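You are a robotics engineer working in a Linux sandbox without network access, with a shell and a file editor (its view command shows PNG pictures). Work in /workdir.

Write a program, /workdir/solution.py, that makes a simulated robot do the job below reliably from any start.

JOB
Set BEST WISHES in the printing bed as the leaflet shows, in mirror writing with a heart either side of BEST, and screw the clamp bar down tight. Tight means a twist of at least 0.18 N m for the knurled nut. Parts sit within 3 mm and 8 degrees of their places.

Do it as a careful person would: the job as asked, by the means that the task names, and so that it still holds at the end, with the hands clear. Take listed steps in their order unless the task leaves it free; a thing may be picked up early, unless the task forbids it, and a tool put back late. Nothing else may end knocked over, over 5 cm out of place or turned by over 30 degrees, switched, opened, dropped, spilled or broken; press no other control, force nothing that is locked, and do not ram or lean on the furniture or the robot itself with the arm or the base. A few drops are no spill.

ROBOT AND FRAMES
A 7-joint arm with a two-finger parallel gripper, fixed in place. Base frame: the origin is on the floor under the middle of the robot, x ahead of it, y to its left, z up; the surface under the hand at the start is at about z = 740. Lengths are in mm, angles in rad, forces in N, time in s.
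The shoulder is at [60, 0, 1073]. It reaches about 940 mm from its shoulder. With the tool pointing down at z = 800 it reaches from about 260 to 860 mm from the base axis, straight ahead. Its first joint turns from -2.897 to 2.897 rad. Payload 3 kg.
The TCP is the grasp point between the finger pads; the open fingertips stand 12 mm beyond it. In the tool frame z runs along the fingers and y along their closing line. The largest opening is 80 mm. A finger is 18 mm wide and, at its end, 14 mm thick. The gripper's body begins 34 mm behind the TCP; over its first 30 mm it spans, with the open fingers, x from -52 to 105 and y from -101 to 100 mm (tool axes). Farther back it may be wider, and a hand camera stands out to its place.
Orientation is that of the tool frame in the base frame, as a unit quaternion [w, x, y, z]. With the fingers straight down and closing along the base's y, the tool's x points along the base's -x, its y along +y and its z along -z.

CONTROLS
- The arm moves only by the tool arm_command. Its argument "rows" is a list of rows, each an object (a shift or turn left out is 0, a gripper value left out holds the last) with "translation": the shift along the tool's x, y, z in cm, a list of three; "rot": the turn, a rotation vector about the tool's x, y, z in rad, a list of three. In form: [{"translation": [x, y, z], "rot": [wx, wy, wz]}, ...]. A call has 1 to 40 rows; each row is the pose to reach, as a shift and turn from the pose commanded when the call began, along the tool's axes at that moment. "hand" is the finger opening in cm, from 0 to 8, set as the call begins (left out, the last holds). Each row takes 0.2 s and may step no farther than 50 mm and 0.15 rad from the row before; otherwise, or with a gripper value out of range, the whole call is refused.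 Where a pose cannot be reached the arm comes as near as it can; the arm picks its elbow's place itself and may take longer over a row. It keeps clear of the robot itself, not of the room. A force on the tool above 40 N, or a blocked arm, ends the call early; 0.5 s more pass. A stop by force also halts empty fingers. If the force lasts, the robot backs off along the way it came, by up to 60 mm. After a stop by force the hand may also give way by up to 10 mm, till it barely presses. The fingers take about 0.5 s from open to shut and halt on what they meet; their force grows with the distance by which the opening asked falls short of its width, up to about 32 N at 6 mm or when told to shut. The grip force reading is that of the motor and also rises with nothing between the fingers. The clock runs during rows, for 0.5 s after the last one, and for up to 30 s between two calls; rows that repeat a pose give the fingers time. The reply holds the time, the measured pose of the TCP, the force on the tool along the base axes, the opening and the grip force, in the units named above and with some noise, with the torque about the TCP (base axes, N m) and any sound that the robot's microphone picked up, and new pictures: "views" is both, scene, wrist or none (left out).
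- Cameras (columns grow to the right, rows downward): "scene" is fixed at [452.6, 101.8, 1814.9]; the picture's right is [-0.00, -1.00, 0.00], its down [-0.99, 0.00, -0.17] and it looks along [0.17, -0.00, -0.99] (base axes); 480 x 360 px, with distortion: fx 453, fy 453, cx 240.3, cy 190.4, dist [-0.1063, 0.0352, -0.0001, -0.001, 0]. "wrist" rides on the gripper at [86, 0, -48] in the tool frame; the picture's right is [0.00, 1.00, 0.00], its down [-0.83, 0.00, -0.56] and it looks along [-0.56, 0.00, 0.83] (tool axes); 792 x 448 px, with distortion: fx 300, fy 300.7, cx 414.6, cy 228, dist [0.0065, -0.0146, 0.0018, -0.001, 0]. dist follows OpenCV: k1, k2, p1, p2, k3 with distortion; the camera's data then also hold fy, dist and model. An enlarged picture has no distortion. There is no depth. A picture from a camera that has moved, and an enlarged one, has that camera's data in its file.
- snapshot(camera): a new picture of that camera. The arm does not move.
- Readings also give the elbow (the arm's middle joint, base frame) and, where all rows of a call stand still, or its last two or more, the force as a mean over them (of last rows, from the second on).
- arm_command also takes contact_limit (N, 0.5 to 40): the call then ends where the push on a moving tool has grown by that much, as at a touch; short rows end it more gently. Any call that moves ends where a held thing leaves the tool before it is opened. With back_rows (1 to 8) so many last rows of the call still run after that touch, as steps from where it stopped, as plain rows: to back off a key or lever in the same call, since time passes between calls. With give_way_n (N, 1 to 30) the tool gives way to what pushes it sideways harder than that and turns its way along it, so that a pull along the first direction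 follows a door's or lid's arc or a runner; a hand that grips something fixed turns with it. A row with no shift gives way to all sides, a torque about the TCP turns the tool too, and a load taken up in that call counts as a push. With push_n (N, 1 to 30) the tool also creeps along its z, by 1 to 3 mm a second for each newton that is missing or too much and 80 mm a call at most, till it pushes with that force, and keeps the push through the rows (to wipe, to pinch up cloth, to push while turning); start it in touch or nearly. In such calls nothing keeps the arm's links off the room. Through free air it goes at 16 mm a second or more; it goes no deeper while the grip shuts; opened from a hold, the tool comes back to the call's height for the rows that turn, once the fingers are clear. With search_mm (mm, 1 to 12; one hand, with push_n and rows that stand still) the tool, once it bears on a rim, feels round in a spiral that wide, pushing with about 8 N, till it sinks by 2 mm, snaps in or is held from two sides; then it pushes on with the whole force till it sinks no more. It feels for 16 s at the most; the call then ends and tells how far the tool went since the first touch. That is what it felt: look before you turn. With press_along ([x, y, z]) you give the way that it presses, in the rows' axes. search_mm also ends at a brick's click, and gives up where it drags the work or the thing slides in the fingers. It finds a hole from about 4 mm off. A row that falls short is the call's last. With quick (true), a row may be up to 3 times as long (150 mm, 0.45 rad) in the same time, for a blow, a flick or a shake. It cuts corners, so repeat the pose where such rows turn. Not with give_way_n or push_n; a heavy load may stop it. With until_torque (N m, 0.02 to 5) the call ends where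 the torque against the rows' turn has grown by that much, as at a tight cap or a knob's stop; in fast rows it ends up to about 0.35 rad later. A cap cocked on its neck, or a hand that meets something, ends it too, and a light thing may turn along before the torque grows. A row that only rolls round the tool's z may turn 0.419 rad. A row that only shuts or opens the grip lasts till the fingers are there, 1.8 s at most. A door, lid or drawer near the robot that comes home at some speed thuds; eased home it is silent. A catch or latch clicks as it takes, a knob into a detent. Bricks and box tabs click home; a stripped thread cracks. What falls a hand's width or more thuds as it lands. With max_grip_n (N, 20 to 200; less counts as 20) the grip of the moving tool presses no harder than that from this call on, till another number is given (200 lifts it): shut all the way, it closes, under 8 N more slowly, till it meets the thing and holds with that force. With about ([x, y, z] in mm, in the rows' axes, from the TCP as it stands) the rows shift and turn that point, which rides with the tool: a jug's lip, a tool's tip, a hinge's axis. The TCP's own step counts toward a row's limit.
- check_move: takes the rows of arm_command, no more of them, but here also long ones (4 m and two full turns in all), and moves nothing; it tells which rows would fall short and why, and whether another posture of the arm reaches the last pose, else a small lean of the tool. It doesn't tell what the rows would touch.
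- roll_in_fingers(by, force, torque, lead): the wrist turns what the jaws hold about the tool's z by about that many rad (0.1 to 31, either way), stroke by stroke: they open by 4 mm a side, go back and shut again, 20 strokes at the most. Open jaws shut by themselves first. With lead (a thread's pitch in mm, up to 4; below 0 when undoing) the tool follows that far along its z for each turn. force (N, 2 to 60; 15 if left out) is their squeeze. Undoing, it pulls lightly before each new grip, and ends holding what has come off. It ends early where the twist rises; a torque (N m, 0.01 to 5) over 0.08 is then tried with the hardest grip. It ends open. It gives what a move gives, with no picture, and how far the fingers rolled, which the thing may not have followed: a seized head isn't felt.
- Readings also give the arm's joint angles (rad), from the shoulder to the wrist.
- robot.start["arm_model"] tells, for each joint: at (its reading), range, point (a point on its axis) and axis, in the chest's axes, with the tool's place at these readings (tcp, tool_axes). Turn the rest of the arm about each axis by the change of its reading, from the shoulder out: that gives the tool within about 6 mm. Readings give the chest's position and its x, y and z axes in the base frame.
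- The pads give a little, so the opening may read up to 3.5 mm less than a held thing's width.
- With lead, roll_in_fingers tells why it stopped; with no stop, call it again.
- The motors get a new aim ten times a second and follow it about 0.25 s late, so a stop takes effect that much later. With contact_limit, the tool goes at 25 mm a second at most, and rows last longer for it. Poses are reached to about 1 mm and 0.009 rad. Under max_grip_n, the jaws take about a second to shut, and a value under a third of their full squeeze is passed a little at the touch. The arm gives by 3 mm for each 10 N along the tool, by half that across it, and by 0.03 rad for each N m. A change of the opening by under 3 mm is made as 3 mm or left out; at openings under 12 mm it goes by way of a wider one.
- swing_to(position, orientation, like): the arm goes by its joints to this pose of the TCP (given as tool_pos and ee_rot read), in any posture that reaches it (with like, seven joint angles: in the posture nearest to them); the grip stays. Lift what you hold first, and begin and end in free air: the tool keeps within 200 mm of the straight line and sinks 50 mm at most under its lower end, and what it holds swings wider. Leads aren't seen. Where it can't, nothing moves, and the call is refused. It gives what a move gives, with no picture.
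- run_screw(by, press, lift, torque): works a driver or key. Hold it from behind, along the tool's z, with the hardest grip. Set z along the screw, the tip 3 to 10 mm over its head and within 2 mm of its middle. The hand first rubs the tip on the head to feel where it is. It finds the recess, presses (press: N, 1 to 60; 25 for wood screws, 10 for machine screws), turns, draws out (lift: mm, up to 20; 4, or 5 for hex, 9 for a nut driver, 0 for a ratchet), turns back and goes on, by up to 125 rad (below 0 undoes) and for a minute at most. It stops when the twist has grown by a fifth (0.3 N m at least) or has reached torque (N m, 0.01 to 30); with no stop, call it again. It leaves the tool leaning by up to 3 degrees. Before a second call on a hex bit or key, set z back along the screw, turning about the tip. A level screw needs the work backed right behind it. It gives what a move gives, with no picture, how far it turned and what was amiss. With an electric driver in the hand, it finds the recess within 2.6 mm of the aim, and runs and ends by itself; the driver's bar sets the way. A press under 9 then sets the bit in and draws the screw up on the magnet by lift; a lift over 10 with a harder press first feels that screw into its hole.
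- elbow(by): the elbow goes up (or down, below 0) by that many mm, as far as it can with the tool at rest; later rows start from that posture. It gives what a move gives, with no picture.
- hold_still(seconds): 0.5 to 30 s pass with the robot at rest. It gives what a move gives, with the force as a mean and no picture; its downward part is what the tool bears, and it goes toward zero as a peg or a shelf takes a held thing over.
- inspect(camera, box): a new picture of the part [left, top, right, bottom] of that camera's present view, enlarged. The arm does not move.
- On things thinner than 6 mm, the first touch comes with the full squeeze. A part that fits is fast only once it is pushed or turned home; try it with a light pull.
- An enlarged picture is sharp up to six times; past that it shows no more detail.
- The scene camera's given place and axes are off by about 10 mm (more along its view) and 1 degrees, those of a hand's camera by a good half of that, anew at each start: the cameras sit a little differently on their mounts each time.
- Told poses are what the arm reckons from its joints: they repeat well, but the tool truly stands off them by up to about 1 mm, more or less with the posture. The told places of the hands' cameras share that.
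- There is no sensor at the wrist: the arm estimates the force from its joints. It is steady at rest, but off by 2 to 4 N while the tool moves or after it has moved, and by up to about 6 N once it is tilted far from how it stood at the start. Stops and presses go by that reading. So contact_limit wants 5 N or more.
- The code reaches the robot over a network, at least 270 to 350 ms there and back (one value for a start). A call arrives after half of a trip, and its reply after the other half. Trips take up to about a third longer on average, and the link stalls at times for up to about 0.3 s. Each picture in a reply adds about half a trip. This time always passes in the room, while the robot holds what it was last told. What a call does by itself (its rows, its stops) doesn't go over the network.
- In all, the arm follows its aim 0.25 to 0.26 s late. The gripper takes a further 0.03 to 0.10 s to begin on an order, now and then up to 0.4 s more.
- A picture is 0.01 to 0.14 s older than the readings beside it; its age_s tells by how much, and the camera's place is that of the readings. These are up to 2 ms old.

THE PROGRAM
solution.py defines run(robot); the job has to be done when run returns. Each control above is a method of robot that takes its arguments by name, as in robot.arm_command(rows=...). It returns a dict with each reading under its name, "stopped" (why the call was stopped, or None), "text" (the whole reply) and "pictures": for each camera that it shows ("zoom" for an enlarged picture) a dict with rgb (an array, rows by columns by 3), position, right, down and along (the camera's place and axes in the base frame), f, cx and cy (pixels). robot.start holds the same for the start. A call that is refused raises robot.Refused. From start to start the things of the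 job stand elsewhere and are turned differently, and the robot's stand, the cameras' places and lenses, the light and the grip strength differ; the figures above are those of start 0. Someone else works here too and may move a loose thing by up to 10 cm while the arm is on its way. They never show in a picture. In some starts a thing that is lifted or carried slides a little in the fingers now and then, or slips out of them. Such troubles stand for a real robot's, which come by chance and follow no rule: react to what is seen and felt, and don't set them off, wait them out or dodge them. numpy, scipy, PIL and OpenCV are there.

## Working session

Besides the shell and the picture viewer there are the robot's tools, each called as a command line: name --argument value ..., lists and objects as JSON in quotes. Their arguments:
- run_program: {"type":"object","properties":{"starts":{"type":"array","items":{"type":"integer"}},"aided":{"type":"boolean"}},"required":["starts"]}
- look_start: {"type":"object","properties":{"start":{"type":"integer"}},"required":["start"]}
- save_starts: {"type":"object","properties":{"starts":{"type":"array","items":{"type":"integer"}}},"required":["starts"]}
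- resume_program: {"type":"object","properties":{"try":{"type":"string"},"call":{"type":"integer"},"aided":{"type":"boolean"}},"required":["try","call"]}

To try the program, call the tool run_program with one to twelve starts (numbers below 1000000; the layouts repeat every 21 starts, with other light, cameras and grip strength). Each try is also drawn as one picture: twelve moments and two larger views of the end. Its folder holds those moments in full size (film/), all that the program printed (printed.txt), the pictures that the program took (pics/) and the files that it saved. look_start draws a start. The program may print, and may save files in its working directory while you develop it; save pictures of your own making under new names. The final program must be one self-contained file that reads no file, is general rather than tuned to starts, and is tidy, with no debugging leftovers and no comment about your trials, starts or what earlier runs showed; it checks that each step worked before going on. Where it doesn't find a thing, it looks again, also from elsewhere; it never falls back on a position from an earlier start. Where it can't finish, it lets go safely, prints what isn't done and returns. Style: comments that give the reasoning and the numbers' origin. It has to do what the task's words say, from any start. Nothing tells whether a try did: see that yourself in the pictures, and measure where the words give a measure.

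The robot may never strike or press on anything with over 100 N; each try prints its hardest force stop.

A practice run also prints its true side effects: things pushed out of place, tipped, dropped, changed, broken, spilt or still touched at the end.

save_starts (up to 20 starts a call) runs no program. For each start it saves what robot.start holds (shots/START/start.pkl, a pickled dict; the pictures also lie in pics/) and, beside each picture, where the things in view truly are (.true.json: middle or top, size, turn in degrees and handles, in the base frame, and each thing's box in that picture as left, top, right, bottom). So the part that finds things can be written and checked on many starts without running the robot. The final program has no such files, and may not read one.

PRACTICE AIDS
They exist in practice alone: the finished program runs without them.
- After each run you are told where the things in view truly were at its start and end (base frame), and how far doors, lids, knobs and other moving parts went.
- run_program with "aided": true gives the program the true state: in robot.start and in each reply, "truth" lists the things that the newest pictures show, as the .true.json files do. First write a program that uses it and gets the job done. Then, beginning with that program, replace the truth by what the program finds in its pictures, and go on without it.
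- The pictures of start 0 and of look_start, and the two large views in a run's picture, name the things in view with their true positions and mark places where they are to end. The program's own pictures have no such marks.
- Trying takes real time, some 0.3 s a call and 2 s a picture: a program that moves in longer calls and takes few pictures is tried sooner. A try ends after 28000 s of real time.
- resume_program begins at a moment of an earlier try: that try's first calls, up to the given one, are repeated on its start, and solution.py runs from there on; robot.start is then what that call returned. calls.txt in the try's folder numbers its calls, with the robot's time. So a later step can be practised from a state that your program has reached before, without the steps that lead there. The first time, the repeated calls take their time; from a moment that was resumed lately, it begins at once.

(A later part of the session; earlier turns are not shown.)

```bash
cd /workdir && cat src/h_job.py
```

```text
# ---------------------------------------------------------------------------
# The job.
# ---------------------------------------------------------------------------

# The leaflet's rows from above, left to right as seen from the robot; the glyphs' tops point away.
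FAR_ROW = ("heart", "T", "S", "E", "B", "heart")
NEAR_ROW = ("S", "E", "H", "S", "I", "W")
NUT_ON, NUT_HOME = STUD_TOP - 2, SPACER_TOP + 5     # a nut sinks 2 mm before its thread takes
NUT_WIDTH, NUT_GAP = 26.2, 35.0
TOUCH = 7           # N; the force reading wanders by up to 4 N on the move
# Tight is 0.18 N m. The arm's estimate of a twist on the move may be 0.12 too high, so a nut is
# snug at 0.3 and is drawn on from there; the pads slip on it at about 0.45.
SNUG, FIRM = 0.3, 0.5


def fills(gap, width):
    """Whether the shut fingers' gap is that of a thing so wide: the pads give by up to 3.5 mm."""
    return width - 3.6 < gap < width + 1.5


class Seat:
    """Where a part belongs in the bed's frame, in each of the turns that look alike."""

    def __init__(self, name, place):
        count = {"H": 2, "I": 2, "bar": 2, "nut": 12}.get(name, 1)
        self.name = name
        self.frames = [upright(place, 2 * math.pi * k / count) for k in range(count)]

    def nearest(self, frame):
        return min(self.frames, key=lambda own: apart(own, frame)[1])


class Job(Looker):
    """The leaflet's steps: the far row, the near row, the bar and the nuts."""

    def __init__(self, robot):
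        super().__init__(robot)
        # Mirror writing reads from right to left.
        rows = [[Seat(name, ((2.5 - k) * PITCH, y, PLATE)) for k, name in enumerate(reversed(row))]
                for row, y in ((FAR_ROW, ROW), (NEAR_ROW, -ROW))]
        self.studs = [Seat("nut", (x, 0, NUT_HOME)) for x in (STUD, -STUD)]
        self.steps = [*rows, [Seat("bar", (0, 0, SPACER_TOP))], self.studs]
        self.dragged = None     # where the bed was left after it had been pulled nearer

    def open_steps(self):
        filled = [part.seat for part in self.world.seated]
        steps = [[seat for seat in step if seat not in filled] for step in self.steps]
        return [step for step in steps if step]

    def open_seats(self):
        return [seat for step in self.open_steps() for seat in step]

    def work(self):
        """Goes on till all shows seated, or eight setbacks running have brought it no further."""
        setbacks, lost = 0, True
        for _ in range(100):        # 15 parts, and far more second tries than they ever need
            seated = len(self.world.seated)
            try:
                if lost:
                    self.take_stock((0, 0.5, -0.5)[setbacks % 3])
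                    lost = False
                self.planner.whim = max(setbacks - 2, 0)
                if self.open_steps():
                    self.advance(self.open_steps()[0])
                elif self.check_seats():
                    return
                if len(self.world.seated) != seated:
                    setbacks = 0
            # A fit to a picture that shows next to nothing may fail in its numbers, too.
            except (Setback, self.robot.Refused, ValueError, IndexError, cv2.error) as setback:
                print(f"Setback: {setback}")
                isinstance(setback, Setback) or print(__import__("traceback").format_exc())  #DEV
                setbacks, lost = setbacks + 1, True
                if setbacks > 7:
                    return

    def take_stock(self, turned):
        """Forgets the loose parts and finds all anew, looking from a side turned by that angle."""
        self.free_hand()
        if not self.bed:
            self.get_bearings()
        self.world.parts = [self.bed] + self.world.seated
        self.check_seats()
        self.survey(turned, [seat.name for seat in self.open_seats()])
        for seat in self.open_seats():
            for part in self.world.named(seat.name):
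                if part.shape is not NUT and self.is_home(part.frame, seat):
                    part.seat = seat

    def is_home(self, frame, seat):
        """Within the task's 3 mm and 8 degrees, less what a fit may be off."""
        frame = inverse(self.bed.frame) @ frame
        distance, angle = apart(frame, seat.nearest(frame))
        return distance < 2.5 and (frame[2, 2] > 0.99 if seat.name == "nut" else angle < 0.12)

    def home_of(self, part, seat):
        """The pose in a seat that is nearest to the part's own."""
        return self.bed.frame @ seat.nearest(inverse(self.bed.frame) @ part.frame)

    def shows_home(self, view, part, seat):
        """Whether the picture shows the right part right down in its seat, the right way round."""
        view = view.but(self.world.covers(part))
        frame = fit([view], part.shape, self.home_of(part, seat), 1.5, loose((1, 1, 0.5), 0.02))
        score, seen = judge([view], part.shape, frame, trust=0.3)
        # Its neighbours hide much of it, so it may score less than a part that stands free.
        good = score > 0.3 and seen.name in (seat.name, None) and self.is_home(seen.frame, seat)
        note("   home %s %.2f" % (seen.name, score), (inverse(self.home_of(part, seat)) @ seen.frame)[:3, 3], np.array(getattr(seen, "dbg", [0] * 4))[1:4] * 100, "" if good else "NOT HOME") if not good or not part.seat else None  #DEV
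        return good

    def check_seats(self):
        """Looks whether all that was seated still is; what shows amiss twice is forgotten."""
        view = self.locate_bed()
        amiss = [part for part in self.world.seated if not self.shows_home(view, part, part.seat)]
        if amiss:
            view = self.look(carry(self.bed.frame, BED.corners), 250, self.ahead + 1.2, 0.2, 0.25)
            self.follow_bed(view, self.bed.frame, 3)
            amiss = [part for part in amiss if not self.shows_home(view, part, part.seat)]
            self.world.parts = [part for part in self.world.parts if part not in amiss]
        self.check_studs(view.but(self.world.covers(self.bed)))
        return not amiss

    def check_studs(self, view):
        """Takes note of nuts that sit on a stud, at any height, and haven't been drawn tight."""
        for seat in self.studs:
            if seat in self.open_seats():
                home, known = self.bed.frame @ seat.frames[0], loose((0.5, 0.5, 2), 0.03)
                frames = [fit([view], NUT, shifted(home, Z * rise), 2, known)
                          for rise in range(-4, 9, 3)]
                score, nut = best_of([view], NUT, frames)
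                note("   stud %.2f" % score, nut.middle)  #DEV
                if score > 0.5:     # a bare spacer is a light disc, too
                    self.world.parts.append(nut)

    # --- choosing what to do next ---

    def goals(self, seat):
        lift = Z * (NUT_ON - NUT_HOME) * (seat.name == "nut")
        return [Target(shifted(self.bed.frame @ frame, lift), 0, None) for frame in seat.frames]

    def advance(self, seats):
        """Makes one move toward filling one of the seats."""
        world, planner = self.world, self.planner
        for seat in seats if seats[0].name == "nut" else ():
            for nut in world.named("nut"):
                x, y, z = (inverse(self.bed.frame @ seat.frames[0]) @ nut.frame)[:3, 3]
                if math.hypot(x, y) < 4 and -4 < z < STUD_TOP - NUT_HOME + 2:
                    return self.grip_on_stud(nut, seat)     # a pull on it could lift the bed
        self.make_room()
        wanted = [(seat, part) for seat in seats for part in world.named(seat.name)]
        # A block whose glyph is hidden may be a missing one; set upright, it can be read.
        wanted += [(seat, part) for seat in seats for part in world.named(None)
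                   if seat.name in GLYPHS and not world.named(seat.name)]
        names = " or ".join(seat.name for seat in seats)
        if not wanted:
            raise Setback(f"no {names} can be found")
        for boldness, (seat, part) in itertools.product(range(4), wanted):
            move = planner.plan(part, self.goals(seat), boldness)
            if move:
                return self.move(part, *move, seat)
        # A part that is needed later may be in the way. The spare blocks have to stay put.
        later = {part for seat in self.open_seats() for part in world.named(seat.name)}
        places = [part.middle for _, part in wanted]
        places += [self.goals(seat)[0].frame[:3, 3] for seat in seats]
        for part in later:
            if any(0 < math.dist(part.middle, place) < 45 + part.shape.radius for place in places):
                stops = planner.stops(part, STANDING)
                for move in planner.moves(part, part.frame, grips_of(part.shape), stops):
                    return self.move(part, *move, None)
        raise Setback(f"no {names} can be reached")

    def make_room(self):
        """Slides the bed a little, once, if it lies too far off or too near the leaflet. The grip
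        is across the rails of its near row, which the bar would cover."""
        bed, planner, arm = self.bed, self.planner, self.arm
        covered = any(part.shape is BAR for part in self.world.seated)
        dragged = self.dragged is not None and apart(self.dragged, bed.frame)[0] < 15
        if covered or dragged or planner.hardship(bed.frame) < 0.75:
            return
        goal = planner.better_place(bed)
        if goal is None:
            return
        grips = [Grip(downward((0, -ROW, PLATE + 13.5), angle), 38.9, 47.9, 0, False)
                 for angle in (0, math.pi)]
        for grip, _ in planner.moves(bed, bed.frame, grips, [Target(goal, 0, goal)]):
            note("drag", (inverse(bed.frame) @ goal)[:3, 3])  #DEV
            self.travel(above(bed.frame @ grip.hold), grip.opening)
            if not self.follow_bed(self.picture(bed.corners), bed.frame, 3):
                raise Setback("the bed has moved")
            self.clasp(bed.frame @ grip.hold, grip)
            way = between(arm.aim, goal @ inverse(bed.frame) @ arm.aim, 4, 0.02)
            self.go(way, contact_limit=25)      # it slides at about 9 N
            self.world.shift(bed, arm.tool @ inverse(grip.hold))
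            self.let_go(grip.opening)
            self.locate_bed()
            self.dragged = bed.frame
            return

    # --- taking and setting down ---

    def lower(self, goal, slow=6.0):
        """Comes down to a pose, the last mm slowly, till it touches. Gives the mm left."""
        near = above(goal, min(slow, self.arm.aim[2, 3] - goal[2, 3]))
        self.go(between(self.arm.aim, near) + between(near, goal, 2), contact_limit=TOUCH)
        return self.arm.tool[2, 3] - goal[2, 3]

    def clasp(self, tool, grip):
        """Comes down round a thing from above it, and shuts the fingers on it."""
        arm = self.arm
        self.go(between(arm.aim, above(tool, HOVER - 4)))
        if self.lower(tool) > 2.5:
            raise Setback("the fingers met something on their way down")
        self.go([arm.aim], 0)
        note("   clasp", self.arm.gap, difference(self.arm.tool, tool)[:3])  #DEV
        if not (fills(arm.gap, grip.width) if grip.width else 8 < arm.gap < grip.opening - 4):
            raise Setback(f"the fingers shut to a gap of {arm.gap} mm")

    def open_fingers(self, gap):
        """A stop by force halts the fingers wherever they are, so they are told again."""
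        for _ in range(3):
            if not self.go([self.arm.aim], gap):
                return

    def let_go(self, gap):
        self.load = None
        self.open_fingers(gap)
        self.go(between(self.arm.aim, above(self.arm.aim), 14))

    def glance_round(self, view, place):
        """Takes note of what has come to stand near a place since the survey."""
        self.notice(view, self.world.unexplained_near(view, place, 70, 75))

    def confirm(self, part, grip):
        """From right above a part, fits and reads it afresh; tells if the grip still suits."""
        world, planner, shape = self.world, self.planner, part.shape
        self.travel(above(part.frame @ grip.hold), grip.opening)
        view = self.picture(np.vstack([part.corners, around(part.middle, 45)]))
        alone = view.but(world.covers(part))
        guesses = [nudged(part.frame, (0, 0, 0, 0, 0, mm / shape.radius))
                   for mm in ([0] if shape is NUT else range(-5, 6))]
        frame = world.refit([alone], shape, search(alone, shape, guesses, 8, 0.7, -Z)[0][1], 2)
        score, seen = judge([alone], shape, frame, trust=0.1)
        note("   hover %s %.2f" % (seen.name, score), seen.middle - part.middle, "%.1f deg" % np.degrees(apart(seen.frame, part.frame)[1]), np.array(getattr(seen, "dbg", [0] * 4))[1:4] * 100)  #DEV
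        if score < SEEN:
            self.mistakes.append(part.middle)
            raise Setback(f"the {part.name or 'block'} isn't where it was")
        if shape is NUT:        # its turn doesn't show, and doesn't matter
            back = turn_vector(inverse(seen.frame) @ part.frame)[2]
            seen.frame = seen.frame @ upright(0 * Z, back)
        same = seen.name in (part.name, None) and apart(seen.frame, part.frame)[1] < 0.4
        part.name, part.frame = seen.name or part.name, seen.frame
        self.glance_round(view, part.middle)
        effort = planner.efforts(planner.gauge(part), [part.frame @ grip.hold], [grip.opening], 1)
        return same and np.isfinite(effort[0])

    def move(self, part, grip, target, seat):
        """Takes a part to its seat, or to a stop on the mat."""
        note("move", part.name, part.middle, "w%s/%.0f" % (grip.width, grip.opening), grip.hold[:3, 3], "lean %.0f>%.0f" % tuple(np.degrees(leans(np.array([part.frame, target.frame]) @ grip.hold))), "seat" if target.rest is None else "stop", "t=%.0f" % self.arm.reply["clock"])  #DEV
        if not self.confirm(part, grip):
            return
        if target.rest is None and part.name != seat.name:
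            raise Setback("a block can't be read")
        self.clasp(part.frame @ grip.hold, grip)
        # The pads square and centre the part; along them, it is where the hand's error left it.
        error = inverse(part.frame @ grip.hold) @ self.arm.tool
        hold = grip.hold @ pose(error[:3, 3] * (1, 0, 1), turn(Y * turn_vector(error)[1]))
        self.load, self.grip = part, grip._replace(hold=hold)
        if self.go(between(self.arm.aim, above(self.arm.aim), 7)):
            raise Setback(f"the {part.name} can't be lifted")
        if target.rest is None:
            self.set_in(seat, inverse(self.bed.frame) @ target.frame)
        else:
            self.set_aside(target)

    def study_load(self):
        """Fits the part in the fingers, and tells whether it shows. It can have slid only along the
        pads and turned only about their closing line. Such a pose has to show better than the one
        that it was taken in, and the more so the more it is turned: a turn that hides a shaded
        face gains up to 0.5 a rad by that alone."""
        part, shape = self.load, self.load.shape
        view = self.picture(np.vstack([part.corners, around(part.middle, 22)]))
        tool, held = self.arm.tool, inverse(self.grip.hold)

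        def rated(frame, reach, shift, swing):
            known = loose((shift, 0.3, shift), (0.005, swing, 0.005), tool[:3, :3])
            frame = fit([view], shape, frame, reach, known)
            return judge([view], shape, frame)[0], frame

        def merit(entry):
            return entry[0] - 0.7 * apart(entry[1], part.frame)[1]

        slides = [pose((x, 0, z), turn(Y * swing / shape.radius))
                  for x, z, swing in grid((-4, 0, 4), (0, 4, 8), (-10, -5, 0, 5, 10))]
        kept = rated(part.frame, 1.5, 0.5, 0.02)
        slid = max((rated(tool @ slide @ held, 3, 4, 0.15) for slide in slides), key=merit)
        score, frame = slid if merit(slid) > merit(kept) + 0.04 else kept
        note("   load", *[x for s, f in (kept, slid) for d in [difference(f, part.frame)] for x in ("%.2f" % s, d[:3] @ tool[:3, :3], "%.1f |" % np.degrees(d[3:] @ tool[:3, 1]))], self.arm.gap, "SLID" if frame is slid[1] else "")  #DEV
        if score > SEEN:
            part.frame, self.grip = frame, self.grip._replace(hold=inverse(frame) @ tool)
        return score > SEEN

    def can_reach(self, frame):
        """Whether the load can be brought to that pose, and let go of there."""
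        room, tool = self.planner.gauge(self.load), frame @ self.grip.hold
        gaps = self.arm.gap, self.grip.opening
        return np.isfinite(self.planner.efforts(room, [tool, tool], gaps, least=0)).all()

    def any_stop(self):
        """A target on the mat for the load as it is held, upright if that can be; or None."""
        part, planner = self.load, self.planner
        others = planner.stops(part, LYING + [part.frame[:3, :3]])
        stops = planner.stops(part, STANDING)
        stops += [stop._replace(cost=stop.cost + 3) for stop in others]
        return next(planner.moves(part, None, [self.grip], stops), (None, None))[1]

    def set_aside(self, target=None):
        """Sets the load down on the mat: at the target if that can still be, or else anywhere."""
        part = self.load
        for _ in range(3):
            target = target or self.any_stop()
            if target is None:
                break
            self.travel(above(target.frame @ self.grip.hold))
            if self.grip.width:
                self.study_load()
            place = target.frame[:3, 3]
            self.glance_round(self.picture(around(place, 60)), place)
            near = carry(inverse(target.rest), self.world.obstacles(part))
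            if self.can_reach(target.frame) and part.solid.distance(near).min() > -1:
                self.lower(shifted(target.frame @ self.grip.hold, -0.3 * Z), 10)
                self.let_go(self.grip.opening + WIDER)
                part.frame = target.rest
                return
            target = None
        raise Setback(f"there is no place to set the {part.name} down")

    def feel_in(self):
        """Presses lightly on a rim and feels round for the way in. Tells whether it found one."""
        down = list(-self.arm.tool[2, :3])
        reply = self.robot.arm_command(rows=[{}] * 3, push_n=8, search_mm=3, press_along=down)
        note("   feel", reply["tool_pos"], reply["force"], (reply["stopped"] or "")[:60])  #DEV
        return self.arm.restart(reply)["stopped"] is not None

    def insert(self, goal, sure):
        """Lowers the load from above into its place, and tells whether it got there to within
        3.5 mm: the tool's true height is off by up to 1 mm both here and where the part was taken.
        Unless the load's height in the fingers is sure, its way in is felt for in any case."""
        arm, name = self.arm, self.load.name
        entry = {"bar": STUD_TOP - SPACER_TOP, "nut": 2}.get(name, 10)  # where it may meet a rim
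        self.go(between(arm.aim, above(goal, HOVER - 4)))
        if self.lower(above(goal, entry + 4), 4) >= 2:
            return False
        # The joints stick a little; the miss stays the same on the rest of the way down.
        miss = difference(above(goal, entry + 4), arm.tool)[:3] * (1, 1, 0)
        self.lower(shifted(goal, miss - 2 * Z), entry + 6)
        note("   lowered miss", miss[:3], "short %.1f" % (self.arm.tool - goal)[2, 3], self.arm.reply["force"])  #DEV
        sunk = sure and (arm.tool - goal)[2, 3] < min(0.8 * entry, 3.5) or self.feel_in()
        return sunk and (arm.tool - goal)[2, 3] < 3.5

    def set_in(self, seat, place):
        """Brings the load over its place in the bed, sees both from there, and lowers it."""
        part, bed, taken = self.load, self.bed, self.grip.hold
        for _ in range(4):
            self.travel(above(bed.frame @ place @ self.grip.hold))
            if not self.study_load():
                break
            if not self.follow_bed(self.picture(bed.corners), bed.frame, 3):
                self.locate_bed()
                continue
            if not self.can_reach(bed.frame @ place):
                return self.set_aside()
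            goal = bed.frame @ place @ self.grip.hold
            # How far a nut has slid in the fingers is less sure than its rim is high.
            if self.insert(goal, part.shape is not NUT or apart(taken, self.grip.hold)[0] < 1.8):
                return self.screw(part, seat) if part.shape is NUT else self.release(part, seat)
            self.go(between(self.arm.aim, above(goal), 10))
        raise Setback(f"the {part.name} won't go into its place")

    def release(self, part, seat, gap=None):
        """Lets go of a part in its seat, and looks whether it is home."""
        self.let_go(gap or self.grip.opening)
        view = self.picture(np.vstack([part.corners, self.bed.corners]))
        if not (self.follow_bed(view, self.bed.frame, 3) and self.shows_home(view, part, seat)):
            if not self.shows_home(self.locate_bed(), part, seat):
                raise Setback(f"the {part.name} isn't home")
        part.seat, part.frame = seat, self.home_of(part, seat)

    # --- the nuts ---

    def grip_on_stud(self, nut, seat):
        """Takes hold of a nut that already sits on its stud, and screws it down."""
        x, y, _ = (self.bed.frame @ seat.frames[0])[:3, 3]
        nut.frame = upright((x, y, nut.frame[2, 3]), 0)
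        grips = [grip for grip in grips_of(NUT) if grip.final]
        for grip, _ in self.planner.moves(nut, nut.frame, grips, [Target(nut.frame, 0, None)]):
            self.confirm(nut, grip)
            self.clasp(upright(nut.frame[:3, 3], 0) @ grip.hold, grip)
            return self.screw(nut, seat)
        raise Setback("the nut on its stud can't be reached")

    def twist(self, torque):
        """Turns the gripped nut along its thread (M6, 1 mm a turn), till the last joint ends or the
        torque is met. Gives the angle at which it was met, or inf."""
        arm, first = self.arm, self.arm.joints[6]
        angles = span(0, max(arm.chain.high[6] - first, 0), 0.13)
        path = [arm.aim @ upright(Z * angle / (2 * math.pi), angle) for angle in angles]
        stop = self.go(path, until_torque=torque)
        note("   twist", torque, "%.1f" % (arm.joints[6] - first), bool(stop), arm.tool[:3, 3], arm.gap, "%.2f" % arm.joints[2])  #DEV
        return arm.joints[6] - first if "torque" in (stop or "") else math.inf

    def grip_anew(self, place):
        """Opens, rolls back as far as the last joint goes, and shuts again, upright at a place."""
        arm = self.arm
        self.open_fingers(NUT_GAP)
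        angles = span(0, arm.joints[6] - arm.chain.low[6], 0.4)     # a rolling row may turn 0.419
        self.go([arm.aim @ upright(0 * Z, -angle) for angle in angles])
        self.go(between(arm.aim, downward(place, heading(-arm.aim[:3, 0])), 3))
        self.go([arm.aim], 0)

    def screw(self, nut, seat):
        """Runs the nut down stroke by stroke with the hardest grip. The first nut tips the bar,
        whose other end rises by 2 mm, so the twist may grow slowly: a nut counts as tight once it
        has been snug from the start, and drawn on from there, in three strokes running."""
        arm, self.load, drawn = self.arm, None, 0
        # At this height the pads span the nut wherever it is, and clear the bar's raised end.
        place = np.r_[arm.aim[:2, 3], self.bed.frame[2, 3] + NUT_HOME + 17.5]
        for count in range(24):
            if count:
                self.grip_anew(place)
            if not fills(arm.gap, NUT_WIDTH):
                raise Setback("the nut isn't between the fingers")
            snug_at = self.twist(SNUG)
            if snug_at < math.inf:
                self.twist(FIRM)
            drawn = drawn + 1 if snug_at < 1.5 else 0
            if drawn >= 3 and count >= 11:      # the thread takes 41 rad, or up to ten strokes
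                nut.frame = self.bed.frame @ seat.frames[0]
                return self.release(nut, seat, NUT_GAP)
        raise Setback("the nut doesn't draw tight")

    def free_hand(self):
        """After a setback: sets down what is held, or opens the fingers a little, and rises."""
        arm = self.arm
        if self.load:
            try:
                self.go(between(arm.aim, above(arm.aim, 20), 10))
                return self.set_aside()
            except Setback:
                pass
        if self.load:       # no good place: it is set down on whatever is below
            self.lower(shifted(arm.aim, Z * (MAT_TOP - self.load.corners[:, 2].min())), 20)
        if arm.tool[2, 3] < MAT_TOP + 110:
            gripping = arm.reply["gripper_force"] > 5 and arm.gap > 3
            self.let_go(min(arm.gap + 6, WIDE) if gripping else None)


def run(robot):
    job = Job(robot)
    try:
        job.work()
    finally:
        try:
            job.free_hand()
        except (Setback, robot.Refused) as setback:
            print(f"The hand couldn't be freed: {setback}")
    if job.open_seats():
        print("Not done:", ", ".join(seat.name for seat in job.open_seats()))
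    else:
        print("The type is set and the clamp bar is screwed down.")
```

```bash
cd /workdir && cat src/e_world.py src/g_work.py
```

```text
# ---------------------------------------------------------------------------
# What is known of the table, and recognising things on it.
# ---------------------------------------------------------------------------

def ratios(colours):
    """Logs of green over red and of green over blue."""
    logs = np.log(colours)
    return logs[..., 1] - logs[..., 0], logs[..., 1] - logs[..., 2]


def green(over_red, over_blue):
    """The mat's colour. Its logs are 0.33 and 0.20, which the light's cast shifts by up to 0.1. The
    teal shirt beside it is 0.2 bluer, so the line between the two goes by the mat as it shows."""
    tinted = (over_red > 0.18) & (over_blue > 0.03)
    return tinted & (over_blue > np.median(over_blue[tinted]) - 0.12) if tinted.any() else tinted


def blobs(mask, least):
    """The masks of the patches that are at least so many cells wide, the largest first."""
    solid = cv2.morphologyEx(mask.astype(np.uint8), cv2.MORPH_OPEN, np.ones((least, least)))
    _, labels, stats, _ = cv2.connectedComponentsWithStats(solid)
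    return [labels == k + 1 for k in np.argsort(-stats[1:, cv2.CC_STAT_AREA])]


def colour_map(views, cells, test):
    """Which cells of a level grid pass a test of their colour in any of the views."""
    passed = np.zeros(cells.shape[:2], bool)
    for view in views:
        shown = view.shows(cells.reshape(-1, 3)).reshape(passed.shape)
        passed[shown] |= test(*ratios(view.pick(view.project(cells))[shown]))
    return passed


def level_grid(xs, ys, height):
    return grid(xs, ys, [height]).reshape(len(xs), len(ys), 3)


def rectangle(points):
    """Frame (x along its length, y away from the robot) and sides of the box round points."""
    middle, sides, angle = cv2.minAreaRect(points[:, :2].astype(np.float32))
    angle = math.radians(angle if sides[0] > sides[1] else angle + 90)
    frame = upright([*middle, points[0, 2]], angle)
    return (frame if frame[:2, 1] @ middle > 0 else frame @ HALF_TURN), sorted(sides)[::-1]


def find_mat(views, step=5):
    """The frame and sides of the largest green patch within reach, on a grid of that step; or None.
    The bed and the bar may cut the mat in two, so patches that fit within its size are joined."""
    cells = level_grid(np.arange(-300, 1200, step), np.arange(-1100, 1100, step), MAT_TOP)
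    mat = np.zeros(cells.shape[:2], bool)
    for patch in blobs(colour_map(views, cells, green), 15 // step):
        fits = np.less(rectangle(cells[mat | patch])[1], 2 * MAT_HALF + 40).all()
        if patch.sum() * step ** 2 > 120 ** 2 and (fits or not mat.any()):
            mat |= patch
    return rectangle(cells[mat]) if mat.any() else None


def all_attitudes(shape):
    """Rotations about 15 degrees apart, without those that a shape's symmetry repeats."""
    heights = np.linspace(1, -1, 170)       # a spiral over the sphere, by the golden angle
    poles = [turn(Z * 2.39996 * k) @ turn(Y * math.acos(h)) for k, h in enumerate(heights)]
    spins = [0] if shape is NUT else np.arange(12) * math.pi / 12
    return [pole @ turn(Z * spin) for pole in poles for spin in spins]


def centred(shape, middle, axes):
    return pose(middle - axes @ shape.middle, axes)


def distinct(found, count):
    """The first poses of a search that differ in more than their spin by half a turn."""
    kept = []
    for _, frame in found:
        if all(min(apart(frame, other)[1], apart(frame @ HALF_TURN, other)[1]) > 0.35
               for other in kept):
            kept.append(frame)
            if len(kept) == count:
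                break
    return kept


def judge(views, shape, frame, trust=0.0):
    """How well the pictures show that shape at that pose, and the part it would be. A block is
    named if no other glyph comes near, and turned round if its glyph agrees better that way by
    more than the share trust."""
    score = support(views, shape, frame)
    if shape is not BLOCK:
        return score, Part(next(name for name in SHAPES if SHAPES[name] is shape), frame)
    errors, (top, sides) = misprint(views, frame)
    best, second = np.argsort(errors.min(axis=1))[:2]
    error = errors[best].min()
    read = (top > 60 or sides > 90) and errors[second].min() > 1.25 * error + 0.004
    turned = errors[best, 0] > (1 + trust) * errors[best, 1] + trust / 100
    part = Part(list(GLYPHS)[best] if read else None, frame @ HALF_TURN if turned else frame)
    part.dbg = score, error, errors[second].min(), errors[best].max() - error, top, sides  #DEV
    return score - 3 * error, part


def best_of(views, shape, frames):
    """The best (score, part) among some poses of a shape."""
    return max((judge(views, shape, frame) for frame in frames), key=lambda guess: guess[0])


class World:
    """The mat, the leaflet, the loose parts and, as outlines, whatever else lies about."""

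    def __init__(self, mat=None):
        self.mat, self.parts, self.cloth, self.strangers = mat, [], [], []

    @property
    def leaflet(self):
        return self.mat @ LEAFLET_ON_MAT

    @property
    def seated(self):
        return [part for part in self.parts if part.seat]

    def named(self, name):
        return [part for part in self.parts if part.name == name and not part.seat]

    def small_ones(self):
        """The middles of the blocks and nuts."""
        return [part.middle for part in self.parts if part.shape in (BLOCK, NUT)]

    def off_mat(self, points):
        """How far beyond the mat's edges points lie; below 0 within them."""
        return (abs(carry(inverse(self.mat), points)[..., :2]) - MAT_HALF).max(axis=-1)

    def floor(self, points, margin=0.0):
        """Height of the mat or the table under points; margin widens the mat."""
        return np.where(self.off_mat(points) < margin, MAT_TOP, MAT_TOP - MAT_THICK)

    def levels(self, place):
        """The heights on which something may stand near a place: the floor, then the ledges."""
        heights = [self.floor(place)]
        for part, (shape, half, top) in itertools.product(self.parts, LEDGES):
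            beyond = abs(carry(inverse(part.frame), place)[:2]) - half
            if part.shape is shape and (beyond < 10).all():
                heights.append(part.frame[2, 3] + top)
        return heights

    def has_room(self, part):
        """Whether a part at its pose keeps out of the floor and the other parts, to within 4 mm."""
        points = carry(part.frame, np.vstack([part.shape.wire, part.shape.middle]))
        rooms = [solid.distance(carry(inverse(frame), points)).min()
                 for solid, frame in self.covers(part)]
        return min(*rooms, (points[:, 2] - self.floor(points, margin=-5)).min()) > -4

    def covers(self, *but):
        return [(LEAFLET, self.leaflet)] + [(p.solid, p.frame) for p in self.parts if p not in but]

    def obstacles(self, *but):
        """Points on everything that stands on the table. The cloth counts as 40 mm high, and a
        thing that wasn't recognised as a cube that would hold a block."""
        points = [carry(part.frame, part.solid.wire) for part in self.parts if part not in but]
        points += [place + grid(*[(-18, -6, 6, 18)] * 3) for place in self.strangers]
        points += [patch[::3] + Z * 27 for patch in self.cloth]
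        return np.vstack([carry(self.mat, MAT.wire[MAT.wire[:, 2] > -1]), *points])

    def on_mat(self, *but):
        """Those of the obstacles' points that lie above the mat's top."""
        points = self.obstacles(*but)
        return points[points[:, 2] > MAT_TOP + 1]

    def from_walls(self, points):
        """How far the points keep from the leaflet, and from the wall that it leans on, less the
        3 mm by which their place may be off."""
        points = carry(inverse(self.leaflet), points)
        return min(LEAFLET.distance(points).min(), LEAFLET_DEEP - points[:, 1].max()) - 3

    def shift(self, part, frame):
        """Notes a part's new pose; what sits in the bed goes along with it."""
        if part.shape is BED:
            for rider in self.seated:
                rider.frame = frame @ inverse(part.frame) @ rider.frame
        part.frame = frame

    # --- finding the large things ---

    def map_cloth(self, views):
        """The folded shirt beside the mat: green or teal patches off the mat."""
        cells = carry(self.mat, level_grid(np.arange(-750, 750, 5), np.arange(-420, 330, 5), 5))
        teal = colour_map(views, cells, lambda red, blue: (red > 0.08) & (blue > -0.2))
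        off = self.off_mat(cells) >= 15
        self.cloth = [cells[patch] for patch in blobs(teal & off, 3) if patch.sum() > 60]

    def find_bed(self, view):
        """The bed anywhere on or beside the mat, with its y away from the robot."""
        view, found = view.but([(LEAFLET, self.leaflet)]), []
        for x in (-330, -110, 110, 330):
            frames = [self.mat @ upright((x, -40, 0), a) for a in span(-1.55, 1.55, 0.07)]
            found += search(view, BED, frames, 170, 2.5, -Z)[:1]
        return max(found, key=lambda entry: entry[0])

    def find_bar(self, views):
        """Where the largest blue patch lies, and along which way; or None. The bar's logs are
        0.44 and -0.51, and it covers 580 cells."""
        cells = carry(self.mat, level_grid(np.arange(-650, 650, 4), np.arange(-480, 330, 4), 3))
        views = [view.but([(LEAFLET, self.leaflet)]) for view in views]
        mask = colour_map(views, cells, lambda red, blue: (red > 0.25) & (blue < -0.25))
        patches = blobs(mask, 3)
        return rectangle(cells[patches[0]])[0] if patches and patches[0].sum() > 150 else None

    # --- finding the small things ---

    def beyond_known(self, view):
        """The view without the edges of known things. Of the flat ones only the edges are left
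        out, as something may lie on them. Edges amid green are shadows on the mat."""
        mask = np.zeros(view.image.shape[:2], np.uint8)

        def fill(points):
            if (carry(inverse(view.camera), points)[:, 2] > 5).all():
                hull = cv2.convexHull(view.project(points).astype(np.int32))
                cv2.fillConvexPoly(mask, hull, 1)

        over_red, over_blue = ratios(view.blurred(0))
        wood = cv2.dilate(np.uint8(over_blue - over_red > 0.3), np.ones((13, 13)))
        for shape, frame in [(MAT, self.mat)] + self.covers():
            if shape in (MAT, BED, BAR):    # the bed is grey: where wood shows, a block hides it
                for column, row in visible_edges(view, shape, frame, 1.0)[1].astype(int):
                    mask[row, column] |= shape is not BED or not wood[row, column]
            elif shape is LEAFLET:
                widened = shape.corners[:, None] + grid((-4, 4), (-4, 4), [0])
                fill(carry(frame, widened.reshape(-1, 3)))
            else:
                fill(carry(frame, shape.corners))
        for patch in self.cloth:
            rim = patch[cv2.convexHull(patch[:, :2].astype(np.float32), returnPoints=False)[:, 0]]
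            fill((rim[:, None] + grid((-15, 15), (-15, 15), (-13, 25))).reshape(-1, 3))
        coarse = view.rays()[::4, ::4]
        far = view.eye + 3 * (coarse.reshape(-1, 3) - view.eye)
        hand = ~view.shows(far, border=-9).reshape(coarse.shape[:2])
        mask |= cv2.dilate(cv2.resize(hand.astype(np.uint8), mask.shape[::-1]), np.ones((15, 15)))
        width = int(4 * view.scale(view.on_level(np.array(mask.shape[::-1]) / 2, MAT_TOP))) | 1
        bare = cv2.erode(green(over_red, over_blue).astype(np.uint8), np.ones((7, 7)))
        view = view.but(self.covers())
        view.heeded = np.float32(1 - (cv2.dilate(mask, np.ones((width, width))) | bare))
        return view

    def unexplained(self, view):
        """Places where the view shows something unknown: on the mat, or on the table up to 170 mm
        beside it, 240 mm before it and back to the wall."""
        places = spots(self.beyond_known(view), MAT_TOP + 15)
        x, y, _ = carry(inverse(self.mat), places).T
        return places[(abs(x) < 600) & (y > -410) & (y < 300)]

    def unexplained_near(self, view, place, reach, shown):
        """Those within reach of a place, from a cutting that shows so much round it."""
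        places = self.unexplained(view.aimed(place, shown, 0.7))
        return [other for other in places if math.dist(other, place) < reach]

    def refit(self, views, shape, frame, reach):
        """The fit near a pose. One picture tells little of the distance, so a part that lies flat
        on one of the levels within the errors of a fit is held to that, and any other to about
        the height and the tilt that it had."""
        up = np.round(frame[2, :3])
        tilt = np.cross(frame[:3, :3] @ up, Z)
        flat = centred(shape, carry(frame, shape.middle), turn(tilt) @ frame[:3, :3])
        low = flat[2, 3] if up[2] > 0 else carry(flat, shape.corners)[:, 2].min()
        drop = min(low - np.array(self.levels(carry(flat, shape.middle))), key=abs)
        if abs(up).sum() == 1 and np.linalg.norm(tilt) * shape.radius < 2.2 and abs(drop) < 4.5:
            known = loose((9, 9, 0.15), (0.003, 0.003, 0.3))
            return fit(views, shape, shifted(flat, -drop * Z), reach, known)
        return fit(views, shape, frame, reach, loose((5, 5, 0.7), 0.05))

    def standing_at(self, view, place):
        """The best guess at a block or nut that stands near the place: (score, part)."""
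        view, guesses = view.but(self.covers()), []
        kinds = (BLOCK, np.arange(24) * math.pi / 24, 2), (NUT, [0], 1)
        levels = enumerate(self.levels(place))
        for (shape, angles, count), (ledge, height) in itertools.product(kinds, levels):
            middle = view.on_level(view.project(place), height + shape.middle[2])
            frames = [centred(shape, middle, turn(Z * angle)) for angle in angles]
            for frame in distinct(search(view, shape, frames, 14, 1.0, -Z), count):
                frame[2, 3] = height if ledge else self.floor(frame[:3, 3])
                guesses.append(judge([view], shape, self.refit([view], shape, frame, 2)))
        return max(guesses, key=lambda guess: guess[0] * self.has_room(guess[1]))

    def lying_at(self, views, place):
        """The best guess at a block or nut near the place, in any attitude: (score, part). Each
        view in turn gives attitudes and a line of sight, and the other one the place on that line.
        Edges that a guess leaves outside its outline count against it."""
        outside = spill([self.beyond_known(view) for view in views], place)
        views, guesses = [view.but(self.covers()) for view in views], []
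        for (shape, count), k in itertools.product(((BLOCK, 12), (NUT, 3)), range(len(views))):
            frames = [centred(shape, place, axes) for axes in all_attitudes(shape)]
            for frame in distinct(search(views[k], shape, frames, 20, 1.1), count):
                if len(views) > 1:
                    line = unit(carry(frame, shape.middle) - views[k].eye)
                    frames = [shifted(frame, line * mm) for mm in span(-40, 25, 2.5)]
< truncated lines 291-337 >
...elf.load.name, None
                raise Setback(f"the {name} has left the fingers")
        return stop

    def level_elbow(self):
        """The elbow sinks sideways as the hand turns; raised, it gives the planned postures."""
        arm = self.arm
        if abs(arm.joints[2]) > 0.4:
            was = arm.joints[2]  #DEV
            planned = arm.chain.solve([arm.aim])[0][0]
            now, best = arm.chain.forward([arm.joints, planned])[1][:, 3, 2]
            if best > now + 5:
                arm.restart(self.robot.elbow(by=0.9 * (best - now)))
            note("   elbow %.2f -> %.2f" % (was, arm.joints[2]), round(best - now), arm.reply["stopped"]) if abs(arm.joints[2]) > 0.6 else None  #DEV

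    def travel(self, goal, gap=None):
        """Goes to a pose over all that lies about, if need be by way of one nearer to the robot."""
        distance, angle = apart(self.arm.aim, goal)
        if distance < 15 and angle < 0.2:
            path = between(self.arm.aim, goal)
        else:
            self.level_elbow()
            path = self.way_to(goal, gap)
        if path is None:
            toward = heading(goal[:3, 3])
            halfway = self.way_to(downward(480 * level(toward) + Z * (MAT_TOP + 220), toward), gap)
            note("   detour", halfway is not None)  #DEV
            if halfway and not self.go(halfway, gap):
                self.level_elbow()
                path = self.way_to(goal, gap)
        stop = self.go(path, gap) if path else "there is no free way"
        if stop:
            raise Setback(f"the hand didn't get to {goal[:3, 3].round()}: {stop}")

    def way_to(self, goal, gap):
        load = self.load and (self.load, self.grip.hold)
        return self.planner.route(self.arm.aim, self.arm.joints, goal, gap or self.arm.gap, load)

    # --- looking ---

    def picture(self, points):
        """An enlarged picture of the part of the hand camera's view that holds the points.
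        It is sharp up to six times, so it spans a sixth of the view or more."""
        lens, size = self.lens, np.array(self.lens["rgb"].shape[1::-1])
        seen = carry(inverse(self.arm.tool @ self.told @ self.mount.shift), points)
        pixels = seen[:, :2] / np.maximum(seen[:, 2:], 20) * lens["f"] + (lens["cx"], lens["cy"])
        low, high = pixels.min(axis=0).clip(0, size), pixels.max(axis=0).clip(0, size)
        sides = size * np.clip(((high - low) / size).max(), 0.17, 1)
        corner = ((low + high - sides) / 2).clip(0, size - sides)
        edges = [int(edge) for edge in (*corner, *(corner + sides))]
        picture = self.robot.inspect(camera="wrist", box=edges)["pictures"]["zoom"]
        view = View.of(picture, self.mount)
        self.arm.tool = view.told @ inverse(self.told)
        if self.load:
            self.load.frame = self.arm.tool @ inverse(self.grip.hold)
        return view.but([(hand_shape(self.arm.gap + 2), self.arm.tool)])    # the pads give

    def look(self, points, distance, azimuth, slant, low=0.15):
        """A picture of the points from that distance, looking along the azimuth and slant rad off
        the vertical, or as nearly so as the arm can. They show low rad below the picture's middle,
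        out of the fingers' way."""
        middle, camera = points.mean(axis=0), self.told @ self.mount.shift
        tilt = math.acos(camera[2, 2])
        changes = sorted(grid((0, -0.4, 0.4, -0.8, 0.8), (0, 0.15, -0.15, 0.3, -0.3, 0.5)),
                         key=lambda change: abs(change) @ (1, 2))
        tools, back = [], inverse(self.world.leaflet)
        for way, lean in np.array(changes) + (azimuth, slant):
            axes = turn(Z * way) @ turn(-Y * (lean + low - tilt)) @ DOWN
            eye = middle - distance * (level(way) * math.sin(lean) - Z * math.cos(lean))
            if LEAFLET.cast(carry(back, eye), carry(back, middle[None]))[0][0] > 0.98:
                tools.append(pose(eye - axes @ camera[:3, 3], axes))
        room = self.planner.gauge(self.load)
        easy = self.planner.efforts(room, tools, [WIDE] * len(tools), least=20) < 1.5
        if not easy.any():
            raise Setback(f"there is no view of {middle.round()}")
        self.travel(tools[easy.argmax()], None if self.load else WIDE)
        return self.picture(points)

    @property
    def ahead(self):
        """The azimuth from the mat's near edge to its far one."""
        return heading(self.world.mat[:3, 1])

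    def overview(self, turned=0.0):
        """A picture of the whole mat and its surroundings."""
        return self.look(patch_of(self.world.mat, 560, 260, 0), 480, self.ahead + turned, 0.45)

    # --- the mat, the bed and the camera's mount ---

    def get_bearings(self):
        """Finds the mat, which tells where the leaflet stands, and then the bed."""
        world, pictures = self.world, self.robot.start["pictures"]
        found = find_mat([View.of(picture, self.mount) for picture in pictures.values()])
        for azimuth in (0, 0.8, -0.8, 1.6, -1.6):
            if not found:       # from this height the hand clears the leaflet, wherever that stands
                goal = downward(430 * level(azimuth) + Z * 1150, azimuth)
                self.go(between(self.arm.aim, goal), WIDE, views="wrist")
                found = find_mat([View.of(self.arm.reply["pictures"]["wrist"], self.mount)])
        if not found:
            raise Setback("the mat is nowhere to be seen")
        world.mat, views = found[0], []
        for turned in (0, 0.5, -0.5):
            views.append(self.overview(turned))
            world.mat, sides = find_mat(views) or found
            if np.allclose(sides, 2 * MAT_HALF, atol=40) and self.calibrate(views[-1]):
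                self.planner = Planner(self.arm.chain, world, self.told @ self.mount.shift)
                world.mat, sides = find_mat(views, 2) or found
                note("mat", world.mat[:3, 3], np.degrees(self.ahead), sides)  #DEV
                return
        raise Setback("the printing bed is nowhere to be seen")

    def sight_bed(self, frame):
        """Pictures of the bed from five sides, and where its corners lie in each of them. While
        the mount isn't known, it may seem 30 mm aside, 10 mm higher or lower, and turned."""
        views, corners = [], []
        guesses = [nudged(frame, (0, 0, rise, 0, 0, angle))
                   for rise, angle in grid((-10, 0, 10), (-0.03, 0, 0.03))]
        for turned, slant, low in ((0, 0.55, 0.25), (-1.5, 0.35, 0.15), (0, 0.1, 0.2),
                                   (1.5, 0.6, 0.15), (2.6, 0.2, 0.25)):
            try:
                points = patch_of(frame, 125, 70, PLATE)
                view = self.look(points, 290, self.ahead + turned, slant, low)
            except Setback:
                continue
            alone = fit([view], BED, search(view, BED, guesses, 30, 1.5)[0][1], 6, loose(20, 0.03))
            if support([view], BED, alone) > SEEN:
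                views.append(view)
                corners.append(view.project(carry(alone, BED.corners)))
        return views, corners

    def calibrate(self, overview):
        """Finds the bed and the camera's mount together, and tells whether that worked: pictures
        from all round agree on one bed, flat on the mat, only with the mount as it truly is."""
        self.mount.shift = np.eye(4)
        rough = self.world.find_bed(overview)[1]
        rough = fit([overview], BED, rough, 6, loose((20, 20, 8), (0.01, 0.01, 0.2)))
        views, corners = self.sight_bed(rough)
        if len(views) < 4:
            return False

        def misses(unknown):
            self.mount.shift = nudged(np.eye(4), unknown[:6])
            points = carry(upright((*unknown[6:8], MAT_TOP), unknown[8]), BED.corners)
            return np.ravel([view.project(points) - seen for view, seen in zip(views, corners)])

        first = [*[0] * 6, *rough[:2, 3], heading(rough[:3, 0])]
        best = least_squares(misses, first, loss="soft_l1", x_scale="jac").x
        self.mount.shift = nudged(np.eye(4), best[:6])
        frame = fit(views, BED, upright((*best[6:8], MAT_TOP), best[8]), 2,
                    loose((9, 9, 0.3), (0.002, 0.002, 0.1)), calibrate=True)
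        note("calibrated", np.array([support([view], BED, frame) for view in views]), frame[:3, 3], difference(self.mount.shift, np.eye(4)) * [1, 1, 1, 1e3, 1e3, 1e3])  #DEV
        if min(support([view], BED, frame) for view in views) > SEEN:
            self.bed = Part("bed", frame)
            self.world.parts = [self.bed]
        return self.bed is not None

    def follow_bed(self, view, frame, reach):
        """Fits the bed near a pose, and tells whether it is there. Its pockets repeat, so a fit
        that strays beyond reach can't be trusted."""
        world, bed, was = self.world, self.bed, self.bed.frame
        world.shift(bed, frame)
        view = view.but(world.covers(bed))
        found = world.refit([view], BED, frame, reach)
        score = support([view], BED, found)
        there = score > SEEN and apart(found, frame)[0] < reach
        note("   bed %.2f" % score, (inverse(was) @ found)[:3, 3], "%.1f deg" % np.degrees(turn_vector(inverse(was) @ found)[2]), "" if there else "LOST")  #DEV
        world.shift(bed, found if there else was)
        return there

    def locate_bed(self):
        """Finds the bed where it last was, or else anew; gives a close picture of it."""
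        frame = self.bed.frame
        for attempt, turned in enumerate((0, 0, 0.6, -0.6)):
            if attempt:
                frame = self.world.find_bed(self.overview(turned))[1]
                frame = frame if frame[:3, 0] @ self.bed.frame[:3, 0] > 0 else frame @ HALF_TURN
            view = self.look(patch_of(frame, 135, 80, 20), 270, self.ahead + turned, 0.3, 0.25)
            guesses = [nudged(frame, (0, 0, 0, 0, 0, angle)) for angle in span(-0.12, 0.12, 0.015)]
            hidden = view.but([(self.load.solid, self.load.frame)] if self.load else [])
            if self.follow_bed(view, search(hidden, BED, guesses, 30, 1.2, -Z)[0][1], 4):
                return view
        raise Setback("the printing bed can't be found")

    # --- the loose parts ---

    def survey(self, turned, needed):
        """Finds the loose parts anew, from twelve pictures that overlap. While one of the needed
        names is missing, what these leave unexplained gets a close look, from the mat outward."""
        world, views, examined = self.world, [], []
        for row, y in enumerate((-270, -65, 140)):
            for x in (-390, -130, 130, 390)[::(-1) ** row]:
                points = patch_of(world.mat @ pose((x, y, 0)), 195, 125, 10)
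                try:
                    views.append(self.look(points, 380, self.ahead + turned, 0.15, 0.22))
                except Setback as setback:
                    print(f"Setback: {setback}")
        world.strangers = []
        world.map_cloth(views)
        if "bar" in needed:
            self.locate_bar(views)
        for view in views:
            places = world.unexplained(view)
            self.notice(view, [place for place in places if aloof(place, self.mistakes, 20)])
        places = [place for view in views for place in world.unexplained(view)]
        for place in sorted(places, key=lambda place: max(world.off_mat(place), 0)):
            missing = any(len(world.named(name)) < needed.count(name) for name in needed)
            if missing and aloof(place, examined, 25) and aloof(place, world.small_ones(), 15):
                examined.append(place)
                self.examine(place)
        note("found", " ".join("%s(%.0f,%.0f)" % (part.name, *part.middle[:2]) for part in world.parts if not part.seat), "strangers", np.array(world.strangers))  #DEV

    def notice(self, view, places):
        """Adds the parts that stand upright at these places, in full view."""
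        world = self.world
        for place in places:
            if view.shows(around(place, 20)).all() and aloof(place, world.small_ones(), 20):
                score, part = world.standing_at(view, place)
                # On top of other things, a fit at the wrong height can score 0.45.
                enough = SEEN if len(world.levels(place)) == 1 else 0.5
                if score > enough and part.name and world.has_room(part):
                    world.parts.append(part)

    def locate_bar(self, views):
        """The bar may lie aslant, by up to 0.3 rad, over the mat's edge or on other things."""
        rough = self.world.find_bar(views)
        tilts = grid(span(-0.3, 0.3, 0.15), span(-0.225, 0.225, 0.075), (-0.05, 0, 0.05))
        for turned in (0.3, -1.3, 1.9) if rough is not None else ():
            view = self.look(patch_of(rough, 130, 55, 8), 295, heading(rough[:3, 3]) + turned, 0.5)
            view = view.but([(LEAFLET, self.world.leaflet)])
            found = search(view, BAR, [rough @ pose(axes=turn(tilt)) for tilt in tilts], 25, 2)
            frames = [fit([view], BAR, frame, 6, loose((9, 9, 25), 0.3)) for _, frame in found[:3]]
            score, part = best_of([view], BAR, frames)
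            note("bar %.2f" % score, part.middle, part.frame[2, :3])  #DEV
            if score > 0.5:
                self.world.parts.append(part)
                return

    def examine(self, place):
        """Close looks from several sides at something that a survey couldn't explain. The first
        tells whether it is nothing, or stands upright; the others find and read what lies there."""
        world, views, part = self.world, [], None
        for turned in (0.3, -1.3, 1.7, 3.0):
            try:
                views.append(self.look(around(place, 50), 215, heading(place) + turned, 0.55, 0.1))
            except Setback:
                continue
            if len(views) == 1:
                near, count = world.unexplained_near(views[0], place, 35, 50), len(world.parts)
                self.notice(views[0], near)
                note("  examine", place, len(near), [p.name for p in world.parts[count:]])  #DEV
                if not near or len(world.parts) > count:
                    return
                place = np.mean(near, axis=0) - Z * 8       # lying, its middle is that much lower
                continue
            if part:
                score, part = judge([view.but(world.covers()) for view in views], BLOCK, part.frame)
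            else:
                score, part = world.lying_at(views[-2:], place)
            # The best of thousands of poses has to do better than a single fit.
            part = part if score > 0.44 and world.has_room(part) else None
            note("   lying %.2f" % score, part and (part.name, part.middle, part.frame[2, :3]))  #DEV
            if part and part.name:
                break
        if part:
            world.parts.append(part)
        elif BED.distance(carry(inverse(self.bed.frame), place[None]))[0] > 25:
            world.strangers.append(place)
```

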